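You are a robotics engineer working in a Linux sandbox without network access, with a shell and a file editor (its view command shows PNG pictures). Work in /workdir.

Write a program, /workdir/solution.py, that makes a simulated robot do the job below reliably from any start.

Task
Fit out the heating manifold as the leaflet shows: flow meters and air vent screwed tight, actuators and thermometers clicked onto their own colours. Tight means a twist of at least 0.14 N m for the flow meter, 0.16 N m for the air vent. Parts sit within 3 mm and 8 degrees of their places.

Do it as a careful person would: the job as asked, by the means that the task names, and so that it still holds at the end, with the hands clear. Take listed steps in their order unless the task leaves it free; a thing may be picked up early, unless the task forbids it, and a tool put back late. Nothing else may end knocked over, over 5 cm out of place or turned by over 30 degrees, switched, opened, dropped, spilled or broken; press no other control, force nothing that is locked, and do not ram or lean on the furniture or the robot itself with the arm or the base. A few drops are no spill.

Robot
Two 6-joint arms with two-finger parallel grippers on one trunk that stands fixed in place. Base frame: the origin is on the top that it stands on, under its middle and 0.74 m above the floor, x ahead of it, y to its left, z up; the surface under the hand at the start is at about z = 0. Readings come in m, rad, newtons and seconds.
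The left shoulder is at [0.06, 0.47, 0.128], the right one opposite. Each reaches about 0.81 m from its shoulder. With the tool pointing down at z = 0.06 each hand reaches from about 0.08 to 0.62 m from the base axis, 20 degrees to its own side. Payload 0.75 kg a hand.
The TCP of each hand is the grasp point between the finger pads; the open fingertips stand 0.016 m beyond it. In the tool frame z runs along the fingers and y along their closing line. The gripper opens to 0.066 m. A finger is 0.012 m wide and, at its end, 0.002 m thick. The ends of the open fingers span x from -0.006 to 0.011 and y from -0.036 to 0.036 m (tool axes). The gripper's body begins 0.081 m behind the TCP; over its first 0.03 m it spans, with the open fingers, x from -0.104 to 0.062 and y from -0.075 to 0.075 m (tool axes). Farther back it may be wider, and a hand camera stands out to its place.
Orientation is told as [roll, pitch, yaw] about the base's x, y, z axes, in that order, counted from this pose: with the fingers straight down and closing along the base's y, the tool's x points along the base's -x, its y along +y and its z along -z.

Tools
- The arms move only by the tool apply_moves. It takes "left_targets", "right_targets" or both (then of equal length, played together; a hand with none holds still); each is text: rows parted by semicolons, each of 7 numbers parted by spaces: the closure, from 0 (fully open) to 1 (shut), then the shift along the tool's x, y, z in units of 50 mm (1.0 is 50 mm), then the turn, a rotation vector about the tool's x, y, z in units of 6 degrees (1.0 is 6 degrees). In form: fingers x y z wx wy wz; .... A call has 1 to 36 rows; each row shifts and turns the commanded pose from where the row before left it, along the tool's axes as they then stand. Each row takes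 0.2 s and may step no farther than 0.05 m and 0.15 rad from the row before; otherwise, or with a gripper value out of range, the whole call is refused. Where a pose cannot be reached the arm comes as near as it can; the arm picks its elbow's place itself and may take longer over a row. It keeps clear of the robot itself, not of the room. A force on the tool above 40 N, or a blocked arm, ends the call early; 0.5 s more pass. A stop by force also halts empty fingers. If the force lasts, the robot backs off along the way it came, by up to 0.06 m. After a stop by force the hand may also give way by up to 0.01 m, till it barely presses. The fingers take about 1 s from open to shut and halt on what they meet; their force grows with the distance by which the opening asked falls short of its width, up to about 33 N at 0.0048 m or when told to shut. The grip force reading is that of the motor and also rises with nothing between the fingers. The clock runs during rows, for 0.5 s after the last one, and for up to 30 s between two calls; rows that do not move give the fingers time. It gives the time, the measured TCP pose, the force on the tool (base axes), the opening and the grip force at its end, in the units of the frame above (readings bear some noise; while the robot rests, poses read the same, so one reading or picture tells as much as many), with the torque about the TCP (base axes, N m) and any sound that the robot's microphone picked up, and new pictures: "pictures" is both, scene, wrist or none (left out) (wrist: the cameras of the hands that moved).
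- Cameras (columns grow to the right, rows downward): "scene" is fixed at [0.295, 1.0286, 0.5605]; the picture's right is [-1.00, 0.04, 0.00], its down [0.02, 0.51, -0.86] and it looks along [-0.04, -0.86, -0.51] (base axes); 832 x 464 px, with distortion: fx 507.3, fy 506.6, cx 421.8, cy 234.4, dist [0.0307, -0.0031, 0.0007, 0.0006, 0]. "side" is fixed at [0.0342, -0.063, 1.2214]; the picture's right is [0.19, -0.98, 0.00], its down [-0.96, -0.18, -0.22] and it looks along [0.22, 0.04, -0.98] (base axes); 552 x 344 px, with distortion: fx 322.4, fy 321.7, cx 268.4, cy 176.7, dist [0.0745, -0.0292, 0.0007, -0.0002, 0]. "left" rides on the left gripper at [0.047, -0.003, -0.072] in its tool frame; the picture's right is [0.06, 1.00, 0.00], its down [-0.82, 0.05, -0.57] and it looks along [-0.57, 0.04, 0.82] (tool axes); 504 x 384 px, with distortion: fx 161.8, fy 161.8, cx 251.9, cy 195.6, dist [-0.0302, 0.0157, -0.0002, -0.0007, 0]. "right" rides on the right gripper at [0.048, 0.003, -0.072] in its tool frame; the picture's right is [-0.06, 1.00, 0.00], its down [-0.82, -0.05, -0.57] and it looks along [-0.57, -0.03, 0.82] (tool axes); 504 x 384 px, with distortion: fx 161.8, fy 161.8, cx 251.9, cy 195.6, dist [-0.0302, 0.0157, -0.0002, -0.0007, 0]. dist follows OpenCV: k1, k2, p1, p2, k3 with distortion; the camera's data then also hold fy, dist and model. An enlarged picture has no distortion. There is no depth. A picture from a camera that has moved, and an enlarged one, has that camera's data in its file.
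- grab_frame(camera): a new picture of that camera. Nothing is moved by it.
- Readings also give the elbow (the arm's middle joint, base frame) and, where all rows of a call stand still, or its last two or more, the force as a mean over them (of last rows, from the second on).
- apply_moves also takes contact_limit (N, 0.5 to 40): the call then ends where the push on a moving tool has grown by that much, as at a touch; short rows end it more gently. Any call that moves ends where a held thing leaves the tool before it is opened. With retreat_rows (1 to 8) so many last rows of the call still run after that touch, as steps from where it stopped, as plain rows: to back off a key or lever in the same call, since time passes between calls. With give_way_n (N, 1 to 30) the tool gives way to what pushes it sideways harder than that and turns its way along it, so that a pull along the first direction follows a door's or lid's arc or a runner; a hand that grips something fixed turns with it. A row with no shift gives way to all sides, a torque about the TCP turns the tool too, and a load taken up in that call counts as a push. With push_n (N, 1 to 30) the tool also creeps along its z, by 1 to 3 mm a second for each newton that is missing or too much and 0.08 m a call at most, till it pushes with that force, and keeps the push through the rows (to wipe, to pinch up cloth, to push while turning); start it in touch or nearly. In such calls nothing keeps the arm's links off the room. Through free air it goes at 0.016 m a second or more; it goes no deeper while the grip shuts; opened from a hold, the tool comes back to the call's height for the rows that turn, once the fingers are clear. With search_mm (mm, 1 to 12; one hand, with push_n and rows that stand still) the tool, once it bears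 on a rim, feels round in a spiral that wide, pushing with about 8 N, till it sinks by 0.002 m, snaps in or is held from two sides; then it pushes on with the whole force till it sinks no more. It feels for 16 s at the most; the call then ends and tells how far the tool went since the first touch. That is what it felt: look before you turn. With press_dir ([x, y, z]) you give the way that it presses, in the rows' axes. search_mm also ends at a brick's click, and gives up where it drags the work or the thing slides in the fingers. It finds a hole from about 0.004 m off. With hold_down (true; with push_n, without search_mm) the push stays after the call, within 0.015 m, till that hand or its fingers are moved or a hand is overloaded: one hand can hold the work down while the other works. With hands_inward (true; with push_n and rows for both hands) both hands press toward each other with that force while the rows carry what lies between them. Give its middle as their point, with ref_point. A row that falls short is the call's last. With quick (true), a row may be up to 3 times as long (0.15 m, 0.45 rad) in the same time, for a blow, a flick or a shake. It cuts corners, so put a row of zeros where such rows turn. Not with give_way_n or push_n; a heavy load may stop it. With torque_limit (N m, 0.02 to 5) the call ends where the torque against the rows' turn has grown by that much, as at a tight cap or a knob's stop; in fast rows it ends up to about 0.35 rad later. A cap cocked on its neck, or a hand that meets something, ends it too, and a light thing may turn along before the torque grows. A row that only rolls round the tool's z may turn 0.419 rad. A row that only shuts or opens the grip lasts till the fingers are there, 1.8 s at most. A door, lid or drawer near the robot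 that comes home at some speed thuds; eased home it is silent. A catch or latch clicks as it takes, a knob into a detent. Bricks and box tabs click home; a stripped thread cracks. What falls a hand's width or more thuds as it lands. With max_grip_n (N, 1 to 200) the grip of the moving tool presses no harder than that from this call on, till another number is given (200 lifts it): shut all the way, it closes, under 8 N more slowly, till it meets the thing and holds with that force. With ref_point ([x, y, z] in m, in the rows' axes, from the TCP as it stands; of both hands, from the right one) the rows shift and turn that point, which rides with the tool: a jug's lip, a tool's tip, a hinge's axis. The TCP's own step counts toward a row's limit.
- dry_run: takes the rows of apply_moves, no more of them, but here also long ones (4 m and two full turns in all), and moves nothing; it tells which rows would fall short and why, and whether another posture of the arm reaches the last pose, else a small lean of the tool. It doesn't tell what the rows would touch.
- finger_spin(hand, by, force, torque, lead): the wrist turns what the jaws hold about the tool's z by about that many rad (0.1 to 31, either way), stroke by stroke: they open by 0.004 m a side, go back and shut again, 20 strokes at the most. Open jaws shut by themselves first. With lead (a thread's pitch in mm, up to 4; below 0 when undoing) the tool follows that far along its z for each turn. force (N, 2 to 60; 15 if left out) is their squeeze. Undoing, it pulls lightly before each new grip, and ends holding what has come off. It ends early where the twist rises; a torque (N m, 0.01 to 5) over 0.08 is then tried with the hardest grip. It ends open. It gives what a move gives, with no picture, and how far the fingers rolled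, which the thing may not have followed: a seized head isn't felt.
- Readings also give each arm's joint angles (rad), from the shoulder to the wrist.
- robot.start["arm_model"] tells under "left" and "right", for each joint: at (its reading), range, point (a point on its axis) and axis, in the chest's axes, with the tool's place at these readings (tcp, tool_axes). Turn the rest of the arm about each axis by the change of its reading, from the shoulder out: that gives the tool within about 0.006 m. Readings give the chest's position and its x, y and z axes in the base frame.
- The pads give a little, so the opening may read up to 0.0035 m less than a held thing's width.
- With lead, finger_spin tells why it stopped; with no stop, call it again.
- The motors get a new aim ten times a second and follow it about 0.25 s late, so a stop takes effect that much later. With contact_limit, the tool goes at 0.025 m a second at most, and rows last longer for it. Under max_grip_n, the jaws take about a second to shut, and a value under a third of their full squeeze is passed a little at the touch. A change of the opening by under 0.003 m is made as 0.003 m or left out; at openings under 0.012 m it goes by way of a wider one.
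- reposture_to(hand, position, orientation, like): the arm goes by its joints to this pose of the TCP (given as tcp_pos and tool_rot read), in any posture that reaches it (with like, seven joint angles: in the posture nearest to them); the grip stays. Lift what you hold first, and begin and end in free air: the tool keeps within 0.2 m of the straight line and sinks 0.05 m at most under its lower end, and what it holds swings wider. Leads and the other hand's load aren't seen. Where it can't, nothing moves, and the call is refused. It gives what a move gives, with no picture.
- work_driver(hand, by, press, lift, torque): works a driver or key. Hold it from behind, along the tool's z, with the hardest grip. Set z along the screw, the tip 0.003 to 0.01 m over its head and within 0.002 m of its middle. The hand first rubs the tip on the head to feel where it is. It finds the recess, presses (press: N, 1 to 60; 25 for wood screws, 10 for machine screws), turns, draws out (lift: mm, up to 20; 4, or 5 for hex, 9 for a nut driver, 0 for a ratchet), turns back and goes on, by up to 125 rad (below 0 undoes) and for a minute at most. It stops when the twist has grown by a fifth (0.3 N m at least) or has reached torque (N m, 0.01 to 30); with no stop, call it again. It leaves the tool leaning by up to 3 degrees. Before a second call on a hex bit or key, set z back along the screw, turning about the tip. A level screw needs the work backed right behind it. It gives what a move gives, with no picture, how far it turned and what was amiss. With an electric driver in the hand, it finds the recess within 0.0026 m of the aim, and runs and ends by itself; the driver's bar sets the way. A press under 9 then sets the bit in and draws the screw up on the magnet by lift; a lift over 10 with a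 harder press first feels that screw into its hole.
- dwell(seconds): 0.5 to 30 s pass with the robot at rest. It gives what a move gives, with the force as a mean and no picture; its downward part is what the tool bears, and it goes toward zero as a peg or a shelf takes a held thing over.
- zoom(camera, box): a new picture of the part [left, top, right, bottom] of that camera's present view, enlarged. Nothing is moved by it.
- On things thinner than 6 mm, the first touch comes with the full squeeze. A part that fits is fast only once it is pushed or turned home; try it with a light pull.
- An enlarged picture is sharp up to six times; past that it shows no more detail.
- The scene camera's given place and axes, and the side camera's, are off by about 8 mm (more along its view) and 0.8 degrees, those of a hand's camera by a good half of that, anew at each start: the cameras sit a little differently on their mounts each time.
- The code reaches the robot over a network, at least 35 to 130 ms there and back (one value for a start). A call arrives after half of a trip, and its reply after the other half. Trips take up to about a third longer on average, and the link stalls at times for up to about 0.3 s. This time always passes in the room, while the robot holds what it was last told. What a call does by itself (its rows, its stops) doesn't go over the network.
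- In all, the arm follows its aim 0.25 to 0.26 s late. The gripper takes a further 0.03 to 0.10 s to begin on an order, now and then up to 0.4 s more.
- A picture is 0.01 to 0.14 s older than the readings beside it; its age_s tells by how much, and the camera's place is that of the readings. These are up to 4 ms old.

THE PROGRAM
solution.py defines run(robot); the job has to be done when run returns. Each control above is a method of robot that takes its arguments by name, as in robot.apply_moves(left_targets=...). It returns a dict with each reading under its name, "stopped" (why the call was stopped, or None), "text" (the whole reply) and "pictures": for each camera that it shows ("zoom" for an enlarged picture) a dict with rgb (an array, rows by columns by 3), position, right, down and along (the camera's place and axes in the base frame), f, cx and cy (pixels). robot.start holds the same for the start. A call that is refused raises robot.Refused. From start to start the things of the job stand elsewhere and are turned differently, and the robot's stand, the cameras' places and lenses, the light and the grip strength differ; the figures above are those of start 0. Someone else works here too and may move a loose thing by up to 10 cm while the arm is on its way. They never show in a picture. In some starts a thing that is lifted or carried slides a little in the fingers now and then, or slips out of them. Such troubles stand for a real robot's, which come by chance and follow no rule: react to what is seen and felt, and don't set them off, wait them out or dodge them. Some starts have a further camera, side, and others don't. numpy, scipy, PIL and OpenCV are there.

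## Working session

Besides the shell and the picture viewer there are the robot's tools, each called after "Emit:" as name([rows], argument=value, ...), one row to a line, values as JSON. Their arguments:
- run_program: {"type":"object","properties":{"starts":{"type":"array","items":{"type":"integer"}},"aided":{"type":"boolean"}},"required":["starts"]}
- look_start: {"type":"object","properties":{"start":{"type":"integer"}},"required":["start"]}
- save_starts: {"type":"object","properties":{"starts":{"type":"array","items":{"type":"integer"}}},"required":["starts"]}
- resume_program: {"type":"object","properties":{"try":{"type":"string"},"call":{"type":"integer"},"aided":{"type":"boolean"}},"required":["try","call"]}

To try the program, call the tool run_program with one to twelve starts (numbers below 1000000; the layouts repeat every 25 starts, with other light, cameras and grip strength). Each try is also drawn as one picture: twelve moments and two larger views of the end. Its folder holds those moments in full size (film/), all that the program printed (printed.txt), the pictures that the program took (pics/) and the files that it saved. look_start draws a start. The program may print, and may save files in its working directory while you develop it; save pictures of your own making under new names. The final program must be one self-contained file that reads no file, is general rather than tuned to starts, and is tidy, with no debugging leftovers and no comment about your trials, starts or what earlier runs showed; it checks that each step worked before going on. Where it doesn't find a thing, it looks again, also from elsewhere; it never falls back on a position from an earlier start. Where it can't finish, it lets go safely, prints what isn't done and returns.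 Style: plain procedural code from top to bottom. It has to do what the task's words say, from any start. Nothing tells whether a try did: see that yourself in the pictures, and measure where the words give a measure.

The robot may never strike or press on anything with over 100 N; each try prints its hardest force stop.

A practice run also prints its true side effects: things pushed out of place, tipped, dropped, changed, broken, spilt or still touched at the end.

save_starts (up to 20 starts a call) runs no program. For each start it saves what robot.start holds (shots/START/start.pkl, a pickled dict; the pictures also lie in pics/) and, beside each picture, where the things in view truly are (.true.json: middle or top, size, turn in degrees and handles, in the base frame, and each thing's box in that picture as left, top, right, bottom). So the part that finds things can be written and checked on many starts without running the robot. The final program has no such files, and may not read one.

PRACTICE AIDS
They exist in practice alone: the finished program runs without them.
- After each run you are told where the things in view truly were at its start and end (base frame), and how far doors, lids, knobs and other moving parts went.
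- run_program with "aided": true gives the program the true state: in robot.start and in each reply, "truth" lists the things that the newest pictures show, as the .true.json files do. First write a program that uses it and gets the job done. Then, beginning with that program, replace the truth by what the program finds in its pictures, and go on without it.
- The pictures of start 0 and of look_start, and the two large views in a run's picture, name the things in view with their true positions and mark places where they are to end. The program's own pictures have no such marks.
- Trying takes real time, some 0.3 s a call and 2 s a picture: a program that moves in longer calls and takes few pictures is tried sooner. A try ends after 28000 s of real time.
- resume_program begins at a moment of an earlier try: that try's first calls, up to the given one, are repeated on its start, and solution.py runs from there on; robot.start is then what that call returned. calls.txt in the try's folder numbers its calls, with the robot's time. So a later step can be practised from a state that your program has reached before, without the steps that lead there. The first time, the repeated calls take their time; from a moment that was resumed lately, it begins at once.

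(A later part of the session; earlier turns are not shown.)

```bash
cd /workdir; cat src/c_move.py src/d_see.py
```

```text
# ---------------------------------------------------------------- moving

def take_readings(arm, reply):
    """Notes the arm's state from a reply. The motors' aim can't be farther off than the joints' play."""
    side = arm["side"]
    R = Rotation.from_euler("xyz", reply[side + "_tool_rot"]).as_matrix() @ TOOL_DOWN
    q = inverse(np.array(reply[side + "_tcp_pos"]) - SHOULDERS[side], R)
    read = np.delete(reply[side + "_joint angles"], 2) * (LEFT_SIGNS if side == "left" else 1)
    arm["q"] = q if abs(q - read).max() < .02 else read
    arm["gap"] = reply[side + "_finger_gap"]
    arm["reply"] = reply
    slack = 0 if reply.get("stopped") or arm["aim"] is None else np.clip(arm["aim"] - arm["q"], -JOINT_PLAY, JOINT_PLAY)
    arm["aim"] = arm["q"] + slack
    return reply


def make_arm(robot, side):
    """An arm with its camera as it is told to be mounted."""
    arm = dict(robot=robot, side=side, errors=np.zeros(18), sightings=[], closure=0., held=None, aim=None)
    take_readings(arm, robot.start)
    picture = robot.start["pictures"].get(side) or robot.grab_frame(camera=side)["pictures"][side]
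    p, R = tool_pose(arm)
    axes = Rotation.from_matrix(np.column_stack([picture["right"], picture["down"], picture["along"]])).as_matrix()
    arm["mount"] = R.T @ (picture["position"] - p), R.T @ axes
    arm["lens"] = dict(f=picture["f"], centre=np.array([picture["cx"], picture["cy"]]), size=np.array(picture["rgb"].shape[1::-1]))
    return arm


def send(arm, steps, **options):
    """Plays rows of shift and turn in tool axes, at the present closure."""
    rows = np.column_stack([np.full(len(steps), arm["closure"]), steps / np.repeat([.05, np.radians(6)], 3)])
    for first in range(0, len(rows), 36):
        text = "; ".join(" ".join(f"{value:.5f}" for value in row) for row in rows[first:first + 36])
        reply = arm["robot"].apply_moves(**{arm["side"] + "_targets": text}, **options)
        if reply["stopped"]:
            break
    return take_readings(arm, reply)


def follow(arm, path, pace=1., rest=2, **options):
    """Moves through these joint readings, leading each joint by its play."""
    path = np.array(path, float)
    last = path[-1] - (path[-2] if len(path) > 1 else arm["q"])
    path[-1] += np.clip(last / .0015, -1, 1) * JOINT_PLAY
    steps = []
    for a, b in zip([arm["aim"], *path], path):
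        for count in range(1, 200):
            p, R = forward(np.linspace(a, b, count + 1))[2:]
            leg = np.hstack([apply(back(R[:-1]), p[1:] - p[:-1]), turn_of(back(R[:-1]) @ R[1:])])
            if norm(leg[:, :3]).max() < .045 * pace and norm(leg[:, 3:]).max() < .14 * pace:
                break
        steps += list(leg)
    arm["aim"] = path[-1]
    return send(arm, np.vstack([steps, np.zeros((rest, 6))]), **options)


def line_to(arm, p, R, start=None):
    """Joint readings along the straight line of the TCP to p, R."""
    p0, R0 = tool_pose(arm, start)
    spin = turn_of(R @ R0.T)
    shares = np.linspace(0, 1, 2 + int(norm(p - p0) / .012 + norm(spin) / .12))[1:, None]
    return joints_for(arm, p0 + shares * (p - p0), turn(shares * spin) @ R0)


def slide(arm, p, R, **options):
    """Moves the tool straight to p, R."""
    path = line_to(arm, p, R)
    if joint_margin(path).min() < -.06 or abs(np.diff([arm["q"], *path], axis=0)).max() > .6:
        raise Trouble("a straight move is out of reach")
    return follow(arm, path, **options)


def closure_for(gap):
    return float(np.clip(1 - gap / FULL_GAP, 0, 1))


def set_fingers(arm, gap):
    arm["closure"] = closure_for(gap)
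    return send(arm, np.zeros((3, 6)))


def risen(arm, q, height):
    """Joint readings with the TCP raised to this height, the tool leaning outward where it has to."""
    p, R = tool_pose(arm, q)
    outward = unit((p - SHOULDERS[arm["side"]]) * [1, 1, 0])
    lean, inward = grid(np.arange(0, 1.3, .1), [0, .04, .08, .14])
    ways = joints_for(arm, np.append(p[:2], max(p[2], height)) - inward[:, None] * outward, turn(lean[:, None] * np.cross(outward, UP)) @ R)
    cost = lean + inward * 8 + 9 * (joint_margin(ways) < 0) + 9 * (np.nan_to_num(abs(ways - q).max(1), nan=9) > 1.5)
    return ways[cost.argmin()] if cost.min() < 9 else q


def travel(job, arm, goal, rest=2):
    """Takes the arm to these joint readings by a way that keeps clear of everything known."""
    bodies, balls = obstacles(job), hand_balls(max(arm["gap"], FULL_GAP * (1 - arm["closure"])), arm["held"])
    ends = clearance(arm, np.array([arm["q"], goal]), balls, bodies)
    best = None
    for height, home in [(0, 0), (.13, 0), (.2, 0), (.27, 0), (.33, 0), (.27, .5), (.33, 1)]:
        way = [arm["q"], risen(arm, arm["q"], height), risen(arm, goal, height), goal]
        between = (way[1] + way[2]) / 2
        between[1:5] += home * (PARKED - between)[1:5]
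        way.insert(2, between)
        samples = np.vstack([np.linspace(a, b, 2 + int((abs(b - a) * [25, 25, 25, 10, 10, 6]).max())) for a, b in zip(way, way[1:])])
        from_ends = np.array([abs(samples - end).max(1) for end in (way[0], goal)]).T
        wanted = np.minimum((ends - .003 + from_ends * .06).min(1), .025)
        spare = (clearance(arm, samples, balls, bodies) - wanted).min()
        if best is None or spare > best[0]:
            best = spare, way
        if spare >= 0:
            break
    spare, way = best
    if spare < -.015:
        raise Trouble("no clear way")
    path = [b for a, b in zip(way, way[1:]) if abs(b - a).max() > 1e-4] or [goal]
    reply = follow(arm, path, pace=.7 if arm["held"] else 1, rest=rest)
    if reply["stopped"]:
        raise Trouble(f"the arm was stopped on its way: {reply['stopped']}")
    if abs(arm["q"] - goal).max() > .03:
        follow(arm, [goal], rest=rest)


def take_turn(job, arm):
    """Parks the other arm, so that this one has the table to itself."""
    job["busy"] = arm["side"]
    for other in job["arms"]:
        if other is not arm and abs(other["q"] - PARKED).max() > .1:
            travel(job, other, PARKED, rest=0)


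# ---------------------------------------------------------------- seeing

def project(view, points):
    local = (points - view["p"]) @ view["R"]
    return local[..., :2] / np.maximum(local[..., 2:], 1e-3) * view["f"] + view["centre"]


def look(arm, points, margin):
    """An enlarged picture of the hand camera that shows these points and a margin round them."""
    lens = arm["lens"]
    p, R = camera_pose(arm)
    pixels = project(dict(lens, p=p, R=R), np.vstack([points + margin * side for side in (*R.T[:2], *-R.T[:2])]))
    low, high = (np.clip(corner, 0, lens["size"]) for corner in (pixels.min(0), pixels.max(0)))
    size = lens["size"] * max(((high - low) / lens["size"]).max(), .2)
    corner = np.clip((low + high - size) / 2, 0, lens["size"] - size)
    reply = arm["robot"].zoom(camera=arm["side"], box=[int(value) for value in (*corner, *(corner + size))])
    picture = reply["pictures"]["zoom"]
    rgb = picture["rgb"]
    p, R = camera_pose(arm)
    view = dict(p=p, R=R, f=picture["f"], centre=np.array([picture["cx"], picture["cy"]]), rgb=rgb, q=arm["q"],
                lab=cv2.cvtColor(cv2.GaussianBlur(np.float32(rgb) / 255, (0, 0), .9), cv2.COLOR_RGB2Lab))
    p, R = tool_pose(arm)
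    view["masked"] = np.zeros(rgb.shape[:2], np.uint8)
    for heights in ([.0165, 0, -.035], [-.035, -.052, -.062]):
        for finger in finger_points(arm["gap"] - .001, heights):
            paint_hull(view, view["masked"], p + finger @ R.T, 1)
    view["masked"] = cv2.dilate(view["masked"], np.ones((5, 5), np.uint8))
    keep_view(arm, view)  #dbg
    return view


def paint_hull(view, image, points, value):
    pixels = np.int32(np.clip(project(view, points), -9000, 9000))
    cv2.fillConvexPoly(image, cv2.convexHull(pixels), value)


def sample(image, pixels):
    """The image's values at these pixels, read between the pixels' centres."""
    pixels = np.float32(pixels)
    return cv2.remap(image, pixels[..., 0], pixels[..., 1], cv2.INTER_LINEAR, borderMode=cv2.BORDER_REPLICATE)


def hidden(shape, points, eye):
    """Which points the shape hides from the eye, all in the shape's axes."""
    rays = unit(eye - points)
    centre = UP * (shape["low"] + shape["high"]) / 2
    nearest = ((centre - points) * rays).sum(1)
    half = np.sqrt(np.maximum(shape["radius"] ** 2 + (shape["high"] - centre[2]) ** 2 - norm(centre - points) ** 2 + nearest ** 2, 0))
    probes = points[:, None] + (np.maximum(nearest + half, 0)[:, None] * np.linspace(0, 1, 36) ** 1.3)[..., None] * rays[:, None]
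    rows = np.clip(((probes[..., 2] - shape["low"]) * 4000 + 4.5).astype(int), 0, len(shape["opaque"]) - 1)
    columns = np.minimum((np.hypot(probes[..., 0], probes[..., 1]) * 4000 + .5).astype(int), 99)
    return shape["opaque"][rows, columns].any(1)


def outline(shape, eye, spacing):
    """The edges that the eye sees, in the shape's axes: rows of point, direction, and whether it is a thin line."""
    off_axis, bearing = np.hypot(eye[0], eye[1]), np.arctan2(eye[1], eye[0])
    looks, normals, rows = shape["looks"], shape["normals"], []

    def ring_angles(r):
        count = max(8, int(2 * np.pi * r / spacing))
        return (np.arange(count) + .5) * 2 * np.pi / count

    def add(r, z, angles, around, outward, upward, thin=0):
        c, s = np.cos(angles + bearing), np.sin(angles + bearing)
        rows.append(np.column_stack(np.broadcast_arrays(r * c, r * s, z, outward * c - around * s, outward * s + around * c, upward, thin)))

    for i, (r, z) in enumerate(shape["corners"]):
        if r > 0 and looks[i] and looks[i - 1]:
            angles = ring_angles(r)
            before, after = (n[0] * (off_axis * np.cos(angles) - r) + n[1] * (eye[2] - z) > 0 for n in (normals[i - 1], normals[i]))
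            sharp = looks[i] != looks[i - 1] or normals[i] @ normals[i - 1] < .5
            convex = normals[i - 1] @ shape["steps"][i] < 0
            add(r, z, angles[(before & after & sharp) | ((before ^ after) & convex)], 1, 0, 0)
        step = shape["steps"][i]
        if normals[i, 0] > .2 and looks[i] and norm(step) > .0012:
            cosine = (r - normals[i, 1] * (eye[2] - z) / normals[i, 0]) / max(off_axis, 1e-6)
            count = max(1, int(norm(step) / spacing))
            shares = (np.arange(count) + .5) / count
            for sign in (1, -1) if abs(cosine) < 1 else ():
                add(r + shares * step[0], z + shares * step[1], sign * np.arccos(cosine), 0, *unit(step))
    for r, z in shape["lines"]:
        add(r, z, ring_angles(r), 1, 0, 0, 1)
    rows = np.vstack(rows)
    return rows[~hidden(shape, rows[:, :3], eye)]


def in_sight(view, thing):
    pixel, depth = project(view, middle(thing)), (middle(thing) - view["p"]) @ view["R"][:, 2]
    return depth > .03 and (abs(pixel - np.array(view["rgb"].shape[1::-1]) / 2) < np.array(view["rgb"].shape[1::-1]) / 2 + .03 * view["f"] / depth).all()


def depth_map(view, things):
    """How far the nearest of the things is at each pixel; the fingers hide all."""
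    depths = np.full(view["masked"].shape, 9, np.float32)
    for thing in sorted(things, key=lambda thing: -norm(middle(thing) - view["p"])):
        if in_sight(view, thing):
            paint_hull(view, depths, hull_of(thing), float(norm(middle(thing) - view["p"])))
    return np.where(view["masked"], np.float32(0), depths)


def edges_of(view, things, depths):
    """The visible edges of the things: points, directions, thin-line marks, and whose they are."""
    found = [np.zeros((0, 8))]
    for index, thing in enumerate(things):
        if in_sight(view, thing):
            R, distance = frame_of(thing["axis"]), norm(middle(thing) - view["p"])
            rows = outline(SHAPES[thing["name"]], (view["p"] - thing["foot"]) @ R, max(.0007, 4 * distance / view["f"]))
            rows = rows[rows[:, 2] >= thing.get("sunk", -1)]
            points = thing["foot"] + rows[:, :3] @ R.T
            pixels = np.round(project(view, points)).astype(int)
            seen = (pixels > 3).all(1) & (pixels < np.subtract(depths.shape[::-1], 4)).all(1)
            seen[seen] = depths[pixels[seen, 1], pixels[seen, 0]] > distance - .006
            found.append(np.column_stack([points, rows[:, 3:6] @ R.T, rows[:, 6], np.full(len(rows), index)])[seen])
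    found = np.vstack(found)
    return found[:, :3], found[:, 3:6], found[:, 6] > 0, found[:, 7].astype(int)


def match_edges(view, points, directions, thin, reach):
    """For each expected edge its normal in the picture, how far along it the true edge lies, and how clear that is."""
    pixels = project(view, points)
    along = unit(project(view, points + directions * 1e-4) - pixels)
    normals = along[:, ::-1] * [-1, 1]
    offsets = np.arange(-int(2.5 * reach) - 4, int(2.5 * reach) + 5)
    across = sum(sample(view["lab"], (pixels + side * along)[:, None] + offsets[:, None] * normals[:, None]) for side in (-1.5, 0, 1.5)) / 3
    light = across[..., 0]
    ridge = np.minimum(light[:, 4:], light[:, :-4]) / 2 + (light[:, 4:] + light[:, :-4]) / 4 - light[:, 2:-2]
    contrast = np.where(thin[:, None], np.maximum(ridge, 0) * 1.5, norm(across[:, 3:-1] - across[:, 1:-3]))
    before, here, after = contrast[:, :-2], contrast[:, 1:-1], contrast[:, 2:]
    merit = ((here >= before) & (here > after)) * here / (here + 12) * np.exp(-.5 * (offsets[3:-3] / reach) ** 2)
    best = np.arange(len(points)), merit.argmax(1)
    before, here, after = before[best], here[best], after[best]
    misses = offsets[3:-3][best[1]] + np.clip(.5 * (before - after) / np.minimum(before - 2 * here + after, -1e-6), -.5, .5)
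    return normals, misses, (merit[best] > 0) * here ** 2 / (here ** 2 + 25)


def fit(view, things, pivot, spread, reach, others=(), axes=np.eye(3), rounds=9):
    """Shifts the things, and turns them about the pivot, till their outlines meet the picture's edges.

    spread tells how far they may be off: shifts along and turns about the axes. Returns the moved things, the motion,
    its information matrix, the number of edge points, and the share of them that is met, in all and by the weakest thing.
    """
    scale = np.kron(np.eye(2), axes) / np.array(spread)
    prior, motion = scale @ scale.T, np.zeros(6)
    result = dict(things=things, motion=motion, information=prior, quality=0., points=0, seen=0, weakest=0.)
    around = depth_map(view, others)
    for k in range(rounds):
        R = turn(motion[3:])
        now = [moved(thing, pivot + motion[:3] - R @ pivot, R) for thing in things]
        points, directions, thin, owners = edges_of(view, now, np.minimum(around, depth_map(view, now)) if len(now) > 1 else around)
        if len(points) < 12:
            return dict(result, quality=0.)
        local = (points - view["p"]) @ view["R"]
        width = max(1.3, reach * view["f"] / np.median(local[:, 2]) * .65 ** k)
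        normals, misses, clear = match_edges(view, points, directions, thin, width)
        slope = np.column_stack([normals, -(normals * local[:, :2]).sum(1) / local[:, 2]]) * view["f"] / local[:, 2:] @ view["R"].T
        J = np.hstack([slope, np.cross(points - pivot - motion[:3], slope)])
        weights = clear / (1 + (misses / (.6 * width)) ** 2) / width ** 2
        information = J.T @ (J * weights[:, None])
        motion = motion + np.linalg.solve(information + prior, J.T @ (misses * weights) - prior @ motion)
        R = turn(motion[3:])
        met = clear * (abs(misses) < 1.3)
        result = dict(things=[moved(thing, pivot + motion[:3] - R @ pivot, R) for thing in things], motion=motion,
                      information=information, quality=met.mean(), points=len(points), seen=(np.bincount(owners) > 8).sum(),
                      weakest=((np.bincount(owners, met) + 4) / (np.bincount(owners) + 4)).min())
    return result


def tones_of(job, view):
    """The picture's colours as log ratios, counted from the table's wood."""
    light = np.log(np.float32(cv2.GaussianBlur(view["rgb"], (0, 0), .6)) + 12)
    tones = np.stack([light[..., 0] - light[..., 1], light[..., 1] - light[..., 2], light[..., 1]], -1)
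    some = tones[::4, ::4].reshape(-1, 3)
    wood = some[(some[:, 0] > .05) & (some[:, 0] < .5) & (some[:, 1] > .17) & (some[:, 1] < .7) & (some[:, 2] > 4.3)]
    if len(wood) > 1000:
        job["wood"] = np.median(wood, 0)
    return tones - np.float32(job["wood"])


def likeness(tones):
    """For each look, from -1 to 1, how much each colour is like it rather than like wood."""
    odds = {look: sum(np.exp(-.5 * (((tones - np.float32(tone[:3])) / np.float32(tone[3:])) ** 2).sum(-1)) for tone in kinds)
            for look, kinds in TONES.items()}
    wood = odds.pop("wood") * 3 + .02
    alike = {look: np.float32(2 * value / (value + wood) - 1) for look, value in odds.items()}
    return dict(alike, wood=np.float32(2 * (wood - .02) / (wood + np.max(list(odds.values()), 0)) - 1))


CELL = .002


def plan_view(job, view, centre, half, level):
    """The picture laid flat on a level plane round the centre, as maps of likeness. Unseen cells are zero."""
    count = 2 * int(half / CELL) + 1
    steps = (np.arange(2 * count) - count + .5) * CELL / 2
    points = np.stack([*np.meshgrid(centre[0] + steps, centre[1] + steps), np.full((2 * count,) * 2, level)], -1)
    pixels = project(view, points)
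    seen = (pixels > 0).all(-1) & (pixels < view["rgb"].shape[1::-1]).all(-1) & (unit(view["p"] - points)[..., 2] > .5)
    seen &= sample(view["masked"], pixels) == 0

    def shrink(image):
        return cv2.resize(np.float32(image), (count, count), interpolation=cv2.INTER_AREA)

    seen = shrink(seen) > .99
    maps = {look: shrink(value) * seen for look, value in likeness(sample(tones_of(job, view), pixels)).items()}
    return dict(maps=maps, seen=seen, corner=centre[:2] - count // 2 * CELL, level=level, eye=view["p"])


def viewpoints(job, arm, target, distance, steep=.6):
    """Clear joint readings from which the hand camera looks at the target, past the fingers and from above."""
    lean, bearing, roll = grid([0, .3, .6, .9], np.arange(8) * np.pi / 4, np.arange(12) * np.pi / 6)
    R = (about(2, bearing) @ about(1, lean) @ about(2, roll - bearing) @ TOOL_DOWN)[(lean > 0) | (bearing == 0)]
    sight = unit(np.array([-.2, 0, 1]))
    R = R[(R @ sight)[:, 2] < -np.cos(steep)]
    q = joints_for(arm, target - R @ (arm["mount"][0] + sight * distance), R)
    q = q[joint_margin(q) > .03]
    return q[clearance(arm, q, hand_balls(FULL_GAP, arm["held"]), obstacles(job)) > .025]


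def effort(arm, q):
    """How far the arm has to move to these joint readings."""
    return (abs(q - arm["q"]) * [1, 1, 1, .5, .5, .3]).sum(-1)


def view_from_above(job, arm, target, distance, margin, tried):
    """Takes a picture of the target from a place with a free line of sight, unlike the places already tried."""
    q = np.vstack([viewpoints(job, arm, target, distance * share, .85) for share in (1, 1.25)])
    if not len(q):
        return None
    eyes = camera_pose(arm, q)[0]
    rays = target + unit(eyes - target)[:, None] * np.arange(.03, .15, .015)[:, None]
    free = np.min([distance_to(body, rays).min(1) for body in fixed_bodies(job) if body["centre"][2] > .03], 0)
    cost = .25 * effort(arm, q) + 2 * angle_between(eyes - target, UP) + 4 * norm(eyes - target) - 60 * np.minimum(free, .015)
    cost += sum(1.5 * np.exp(-(norm(eyes - eye) / .08) ** 2) for eye in tried)
    tried.append(eyes[cost.argmin()])
    take_turn(job, arm)
    travel(job, arm, q[cost.argmin()])
    return look(arm, target, margin)


def nearer_arm(job, point):
    return job["arms"][int(point[1] < 0)]
```

```bash
cd /workdir; cat src/e_calib.py src/f_find.py
```

```text
# ---------------------------------------------------------------- calibrating on the manifold

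def guess_ports(job, view, centre, reach, headings):
    """The likeliest places of the ports near the centre, by the colours of their tops."""
    half, loose = 85, 6
    plan = plan_view(job, view, centre, reach + half * CELL, PORT_LEVEL)
    off = np.hypot(*np.mgrid[-12:13, -12:13]) * CELL
    kernel = np.float32((off < .014) - .45 * (abs(off - .021) < .004))
    tops = {look: cv2.filter2D(np.maximum(plan["maps"][look], 0), -1, kernel) for look in ("brass", "red", "blue")}
    strain = (np.mgrid[-loose:loose + 1, -loose:loose + 1] ** 2).sum(0) * .8
    nearby = {look: grey_dilation(top, structure=-strain) for look, top in tops.items()}
    span, layouts, scores = len(plan["seen"]) - 2 * half, [], []
    for heading in headings:
        layouts.append([(SHAPES[port["name"]]["looks"][-2], *np.round(port["foot"][1::-1] / CELL + half).astype(int))
                        for port in ports_at(np.zeros(3), about(2, heading))])
        scores.append(sum(nearby[look][i:i + span, j:j + span] for look, i, j in layouts[-1]))
    scores = np.array(scores)
    for _ in range(3):
        k, row, column = np.unravel_index(scores.argmax(), scores.shape)
        scores[:, max(row - 8, 0):row + 9, max(column - 8, 0):column + 9] = -np.inf
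        ports = ports_at(np.append(plan["corner"] + np.add([column, row], half) * CELL, PORT_LEVEL), about(2, headings[k]))
        spots, weights = [], []
        for look, i, j in layouts[k]:
            window = tops[look][row + i - loose:row + i + loose + 1, column + j - loose:column + j + loose + 1] - strain / 2
            di, dj = np.unravel_index(window.argmax(), window.shape)
            spots.append(np.append(plan["corner"] + np.array([column + j + dj - loose, row + i + di - loose]) * CELL, PORT_LEVEL))
            weights.append([np.clip(window.max() / 60 - .4, 0, .6)])
        from_eye, pixels = np.array([port["foot"] for port in ports]) - view["p"], project(view, np.array(spots))

        def misfit(motion):
            now = project(view, view["p"] + motion[:3] + from_eye @ turn(motion[3:]).T)
            return np.concatenate([((now - pixels) * weights).ravel(), motion[:3] / .02, motion[3:] / .07])

        motion = least_squares(misfit, np.zeros(6), x_scale=.01, loss="cauchy").x
        R = turn(motion[3:])
        yield [moved(port, view["p"] + motion[:3] - R @ view["p"], R) for port in ports]


def pose_of(ports):
    """The manifold's pose from its ports."""
    spots, plain = (np.array([port["foot"] for port in some[:8]]) for some in (ports, ports_at(np.zeros(3), np.eye(3))))
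    return spots.mean(0), Rotation.align_vectors(spots - spots.mean(0), plain)[0].as_matrix()


def calibrate(job):
    """Solves for the manifold's place and both arms' errors from all sightings, and drops a sighting that disagrees."""
    arms = [arm for arm in job["arms"] if arm["sightings"]]
    tables = [[np.array(column) for column in zip(*arm["sightings"])] for arm in arms]

    def misses(values):
        centre, heading = values[:3], about(2, values[3])
        for arm, errors, (q, spots, axes, weights) in zip(arms, values[4:].reshape(-1, 18), tables):
            p, R = camera_pose(arm, q, errors)
            yield apply(weights, np.hstack([(p - centre) @ heading - spots, turn_of(heading.T @ R @ back(axes))]))

    def misfit(values):
        return np.concatenate([np.vstack(list(misses(values))).ravel(), (values[2:] - expected) / spread[2:]])

    spread = np.concatenate([[.1, .1, .004, .5], *[ERROR_SPREAD] * len(arms)])
    expected = np.append(PORT_LEVEL, np.zeros(len(spread) - 3))
    values = np.concatenate([job["manifold"][0], turn_of(job["manifold"][1])[2:], *[arm["errors"] for arm in arms]])
    values = least_squares(misfit, values, x_scale=spread, loss="soft_l1", f_scale=2).x
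    job["manifold"] = values[:3], about(2, values[3])
    for arm, errors, rows in zip(arms, values[4:].reshape(-1, 18), list(misses(values))):
        arm["errors"] = errors
        arm["res"] = norm(rows)  #dbg
        if len(rows) > 3 and norm(rows).max() > 10:
            del arm["sightings"][norm(rows).argmax()]
            return calibrate(job)


def note_sighting(job, arm, view, found):
    """Notes where the camera was in the manifold's axes, and how well that is known, and calibrates anew."""
    p, R = pose_of(found["things"])
    spread = np.linalg.inv(found["information"] / 4 + np.eye(6)) + np.diag(np.repeat([.0003, .0015], 3) ** 2)
    weights = np.linalg.cholesky(np.linalg.inv(spread)).T @ np.kron(np.eye(2), R)
    arm["sightings"].append([view["q"], (view["p"] - p) @ R, R.T @ view["R"], weights])
    job["manifold"] = job["manifold"] or (p, about(2, turn_of(R)[2]))
    calibrate(job)


def seek_manifold(job, arm):
    """Looks for the manifold in a wide picture and calibrates on it if it is seen."""
    centre, R = job["manifold"] or (np.array([.3, 0, PORT_LEVEL]), np.eye(3))
    sure = len(arm["sightings"]) > 1
    reach, swing = (.03, 6) if sure else (.08, 15) if job["manifold"] else (.2, 24)
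    view = look(arm, np.array([port["foot"] for port in ports_at(centre, R)]), reach)
    best = None
    for ports in guess_ports(job, view, centre, reach, turn_of(R)[2] + np.radians(np.arange(-swing, swing + 1, 3))):
        for slack in (.004, .002):
            found = fit(view, ports, view["p"], [.03] * 3 + [.08] * 3, slack, rounds=7)
            ports = found["things"]
        note("seek", arm["side"], found["quality"], found["weakest"], found["points"], found["seen"], (pose_of(ports)[0] - centre) * 1000); show(view, ports, "seek")  #dbg
        if found["quality"] > .7 and found["weakest"] > .4 and found["seen"] >= (7 if sure else 10):
            best = max(best or found, found, key=lambda found: found["quality"])
            if sure:
                break
    if best:
        note_sighting(job, arm, view, best)


def calibrate_on_manifold(job, arm):
    """Looks at the manifold from postures that differ as much as they can."""
    take_turn(job, arm)
    tried = []
    while len(arm["sightings"]) < 9:
        if len(tried) == 24:
            raise Trouble("the manifold is not seen well enough")
        centre = job["manifold"][0] if job["manifold"] else np.array([.3, 0, PORT_LEVEL])
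        if len(arm["sightings"]) > 1:
            q = np.vstack([viewpoints(job, arm, centre + SHOULDERS[arm["side"]] * [0, .1, 0], distance, .7) for distance in (.17, .23)])
            merit = np.min([norm((q - other) * [2, 2, 2, 1.5, 1.5, .6]) for other in tried], 0) - .1 * effort(arm, q)
        else:
            q = np.vstack([viewpoints(job, arm, centre, distance, .6) for distance in (.27, .33)])
            merit = abs(camera_pose(arm, q)[1][:, 1, 0]) - .05 * effort(arm, q) - sum(2 * (norm(q - other) < .5) for other in tried)
        tried.append(q[merit.argmax()])
        travel(job, arm, tried[-1])
        seek_manifold(job, arm)


# ---------------------------------------------------------------- finding the leaflet and the loose parts

SEARCH_LEVEL = .015
SEARCH_SPOTS = np.column_stack(grid(np.arange(0, .7, .02), np.arange(-.76, .7, .02), [SEARCH_LEVEL]))


def find_leaflet(job):
    """Finds the leaflet's foot as the near edge of a wide white patch behind the manifold."""
    centre, white, tried = job["manifold"][0] * [1, 1, 0] + [.24, 0, 0], 0, []
    x, y = np.meshgrid(np.arange(-60, 61) * CELL, np.arange(-140, 141) * CELL)
    headings = np.radians(np.arange(-18, 19, 1.5))
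    for count, arm in enumerate(job["arms"][::-1] * 3):
        view = view_from_above(job, arm, centre + SHOULDERS[arm["side"]] * [0, .3, 0] - [.03, 0, 0], .33, .3, tried)
        if not view:
            continue
        plan = plan_view(job, view, centre, .46, 0)
        white = white + np.maximum(plan["maps"]["white"], plan["maps"]["grey"])
        scores = []
        for heading in headings:
            behind, along = x * np.cos(heading) + y * np.sin(heading), abs(y * np.cos(heading) - x * np.sin(heading))
            edge = np.where((behind > 0) & (along < .215), 1, -1) * (abs(behind) < .025) * (along < .25)
            scores.append(cv2.matchTemplate(np.clip(white, -1, 1), np.float32(edge / abs(edge).sum()), cv2.TM_CCORR))
        k, row, column = np.unravel_index(np.argmax(scores), np.shape(scores))
        note("leaflet", scores[k][row, column], np.degrees(headings[k]), (plan["corner"] + np.add([column, row], [60, 140]) * CELL) * 1000)  #dbg
        if count and scores[k][row, column] > .7:
            job["leaflet"] = leaflet_body(np.append(plan["corner"] + np.add([column, row], [60, 140]) * CELL, 0), headings[k], .225)
            return
    raise Trouble("the leaflet is not found")


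def without_fixtures(job, view):
    """The view with all that is tall and in its place masked out."""
    masked = view["masked"].copy()
    hulls = [hull_of(part) for part in job["parts"] if part.get("port")]
    for body in fixed_bodies(job):
        half = body["half"]
        if len(half) == 3:
            corners = np.column_stack(grid(*[[-1, 1]] * 3)) * half
        else:
            angle, end = grid(np.arange(12) * np.pi / 6, [-1, 1])
            corners = np.column_stack([half[0] * np.cos(angle), half[0] * np.sin(angle), half[1] * end])
        if not .01 < body["centre"][2] < .0107:
            hulls.append(np.maximum(body["centre"] + corners @ body["R"].T, [-9, -9, 0]))
    for hull in hulls:
        if ((hull - view["p"]) @ view["R"][:, 2]).max() > .02:
            paint_hull(view, masked, hull, 1)
    return dict(view, masked=masked)


def stamp(plan, part, half):
    """For each look of the part, how much it would cover of the plan's cells round the part's middle."""
    shape, R = SHAPES[part["name"]], frame_of(part["axis"])
    points, normals, areas, looks = shape["skin"]
    eye = (plan["eye"] - part["foot"]) @ R
    facing = (normals * unit(eye - points)).sum(1)
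    seen = (facing > 0) & (looks != "steel")
    seen[seen] = ~hidden(shape, points[seen], eye)
    points, looks = part["foot"] + points[seen] @ R.T, looks[seen]
    rays = unit(plan["eye"] - points)
    flat = points - rays * ((points[:, 2] - plan["level"]) / rays[:, 2])[:, None]
    columns, rows = np.clip(np.round((flat - middle(part))[:, :2] / CELL).astype(int) + half, 0, 2 * half).T
    cells, weights, size = rows * (2 * half + 1) + columns, (facing * areas)[seen] / rays[:, 2] / CELL ** 2, 2 * half + 1
    return {look: np.float32(np.bincount(cells[looks == look], weights[looks == look], size * size)).reshape(size, size)
            for look in set(looks)}


def guesses_at(plan, row, column, names):
    """The parts, each at its best resting pose, whose colours would best explain the plan round this cell."""
    half, reach = 24, 14
    windows = {look: np.pad(cells, half + reach)[row:row + 2 * (half + reach) + 1, column:column + 2 * (half + reach) + 1]
               for look, cells in plan["maps"].items()}
    guesses = []
    for name in names:
        if (windows.get(name.split()[0], windows["brass"] * 0 + 1) > 0).sum() < 12:
            continue
        for lean in RESTS[name.split()[-1]]:
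            best = -np.inf, None
            for heading in np.arange(20) * np.pi / 10 if lean % 180 else [0]:
                part = resting(name, np.radians(lean), heading, plan["corner"] + np.array([column, row]) * CELL)
                cells = stamp(plan, part, half)
                score = sum(cv2.matchTemplate(windows[look], weights, cv2.TM_CCORR) for look, weights in cells.items())
                covered = cv2.GaussianBlur(sum(cells.values()), (0, 0), 1.2)[half + reach:half - reach - 1:-1, half + reach:half - reach - 1:-1]
                score = np.where(covered > .3, score, -np.inf)
                shift = np.subtract(np.unravel_index(score.argmax(), score.shape)[::-1], reach) * CELL
                if score.max() > best[0]:
                    best = score.max(), dict(part, foot=part["foot"] + [*shift, 0])
            guesses.append(best)
    most = max([score for score, _ in guesses] + [20])
    return [part for score, part in sorted(guesses, key=lambda guess: -guess[0])[:5] if score > .7 * most]


def colour_match(job, view, part):
    """From -1 to 1, how well the picture's colours suit the part, its own colour, and wood round it."""
    shape, R = SHAPES[part["name"]], frame_of(part["axis"])
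    points, normals, areas, looks = shape["skin"]
    eye = (view["p"] - part["foot"]) @ R
    weights = np.maximum((normals * unit(eye - points)).sum(1), 0) * areas * ~hidden(shape, points, eye) * (looks != "steel")
    pixels = project(view, part["foot"] + points @ R.T)
    rim = cv2.convexHull(np.float32(pixels))[:, 0]
    rim = np.linspace(rim, np.roll(rim, 1, 0), 4).reshape(-1, 2)
    rim = rim + unit(rim - pixels.mean(0)) * .006 * view["f"] / norm(middle(part) - view["p"])
    pixels, looks, weights = np.vstack([pixels, rim])[None], np.append(looks, ["wood"] * len(rim)), np.append(weights, [1e-5] * len(rim))
    weights *= (sample(view["masked"], pixels)[0] == 0) & (pixels[0] > 0).all(1) & (pixels[0] < view["rgb"].shape[1::-1]).all(1)
    suits = sum(np.where(looks == look, values, 0) for look, values in likeness(sample(tones_of(job, view), pixels)[0]).items())
    return [(suits * weights)[some].sum() / (weights[some].sum() + 1e-5) for some in (looks != "wood", looks == part["name"].split()[0], looks == "wood")]


def measure_loose(job, view, part, slack):
    """The part as this picture shows it near its supposed pose, with the trust that it deserves."""
    others = [other for other in job["parts"] if norm(middle(other) - middle(part)) > .022]
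    for reach, spread in ((slack, [slack, slack, .001, .06, .06, .2]), (.0015, [.002, .002, .0015, .06, .06, .1])):
        found = fit(view, [part], middle(part), spread, reach, others, rounds=6)
        part = found["things"][0]
    whole, own, around = colour_match(job, view, part)
    trust = found["quality"] + .6 * whole + .5 * min(own, 0) + .3 * min(around, 0) - 8 / (found["points"] + 8)
    return dict(part, trust=trust, detail=view["f"] / norm(middle(part) - view["p"]), info=(found["quality"], found["points"], whole, own, around))


def well_seen(view, points):
    """Which of these points on the table the view shows steeply and finely enough, and with room round them."""
    ring = np.array([[0, 0, 0], [.025, 0, 0], [-.025, 0, 0], [0, .025, 0], [0, -.025, 0]])
    pixels = project(view, points[:, None] + ring)
    clear = (sample(view["masked"], pixels) == 0) & (pixels > 0).all(-1) & (pixels < view["rgb"].shape[1::-1]).all(-1)
    return clear.all(1) & (unit(view["p"] - points)[:, 2] > .68) & ((points - view["p"]) @ view["R"][:, 2] / view["f"] < .0014)


def note_parts(job, view, centre, half, aim=None):
    """Brings the list of loose parts up to date with what the view shows round the centre."""
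    view = without_fixtures(job, view)
    for part in [part for part in job["parts"] if not part.get("port") and in_sight(view, part)]:
        found = measure_loose(job, view, part, .004)
        note("again", part["name"], found["trust"], np.array(found["info"]), (middle(found) - middle(part)) * 1000)  #dbg
        if found["trust"] > .65 and (part is aim or found["detail"] > .8 * part["detail"] or well_seen(view, middle(part)[None])[0]):
            part.update(found)
        elif found["trust"] < .45 and (part is aim or well_seen(view, middle(part)[None])[0]):
            forget(job, part)
    plan = plan_view(job, view, centre, half, SEARCH_LEVEL)
    lure = np.maximum(np.max([cells for look, cells in plan["maps"].items() if look not in ("black", "glass", "wood")], 0), 0)
    table = cv2.morphologyEx(np.uint8(plan["maps"]["wood"] > .3), cv2.MORPH_OPEN, np.ones((7, 7), np.uint8))
    table = cv2.morphologyEx(table, cv2.MORPH_CLOSE, cv2.getStructuringElement(cv2.MORPH_ELLIPSE, (45, 45)))
    lure = cv2.GaussianBlur(lure * table, (0, 0), 2)
    spots = np.dstack([*np.meshgrid(*(plan["corner"][:, None] + np.arange(len(lure)) * CELL)), np.full(lure.shape, SEARCH_LEVEL)])
    for _ in range(20):
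        taken = cv2.dilate(np.uint8(depth_map(dict(view, masked=0 * view["masked"]), job["parts"]) < 9), np.ones((9, 9), np.uint8))
        lure *= sample(taken, project(view, spots)) == 0
        row, column = np.unravel_index(lure.argmax(), lure.shape)
        if lure[row, column] < .45:
            break
        cv2.circle(lure, (int(column), int(row)), 8, 0, -1)
        names = [name for name in dict.fromkeys(KIT) if sum(part["name"] == name and "port" in part for part in job["parts"]) < KIT.count(name)]
        found = [measure_loose(job, view, guess, .003) for guess in guesses_at(plan, row, column, names)]
        found = max(found, key=lambda part: part["trust"], default=None)
        if found: note("found", found["name"], found["trust"], np.array(found["info"]), middle(found) * 1000, found["axis"])  #dbg
        if found and found["trust"] > .65:
            for rival in [part for part in job["parts"] if not part.get("port") and norm(middle(part) - middle(found)) < .022]:
                forget(job, rival)
            job["parts"].append(found)
    show(view, job["parts"], "parts")  #dbg
    return view


def forget(job, part):
    job["parts"] = [other for other in job["parts"] if other is not part]


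def loose_parts(job, name):
    return [part for part in job["parts"] if part["name"] == name and not part.get("port")]


def survey(job, names, centre=None):
    """Looks over the table, from round the centre outward, till all parts of these names are known."""
    tried = []
    for _ in range(2):
        unseen = np.min([distance_to(body, SEARCH_SPOTS) for body in fixed_bodies(job)], 0) > .035
        unseen &= np.min([norm(SEARCH_SPOTS - shoulder) for shoulder in SHOULDERS.values()], 0) < .74
        while unseen.sum() > 3:
            if all(sum(part["name"] == name for part in job["parts"]) >= KIT.count(name) for name in names):
                return
            spots = SEARCH_SPOTS[unseen]
            crowd = np.exp(-(norm(spots[:, None] - spots) / .12) ** 2).sum(1)
            if centre is None:
                target = spots[(np.minimum(crowd, 70) * np.where(spots[:, 1] * SHOULDERS[job["busy"]][1] > 0, 1, .15)).argmax()]
            else:
                target = spots[(np.minimum(crowd, 20) / (.1 + norm(spots - centre))).argmax()]
            view = view_from_above(job, nearer_arm(job, target), target, .3, .23, tried)
            unseen &= norm(SEARCH_SPOTS - target) > .035
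            if view:
                unseen &= ~well_seen(note_parts(job, view, target, .3), SEARCH_SPOTS)
```

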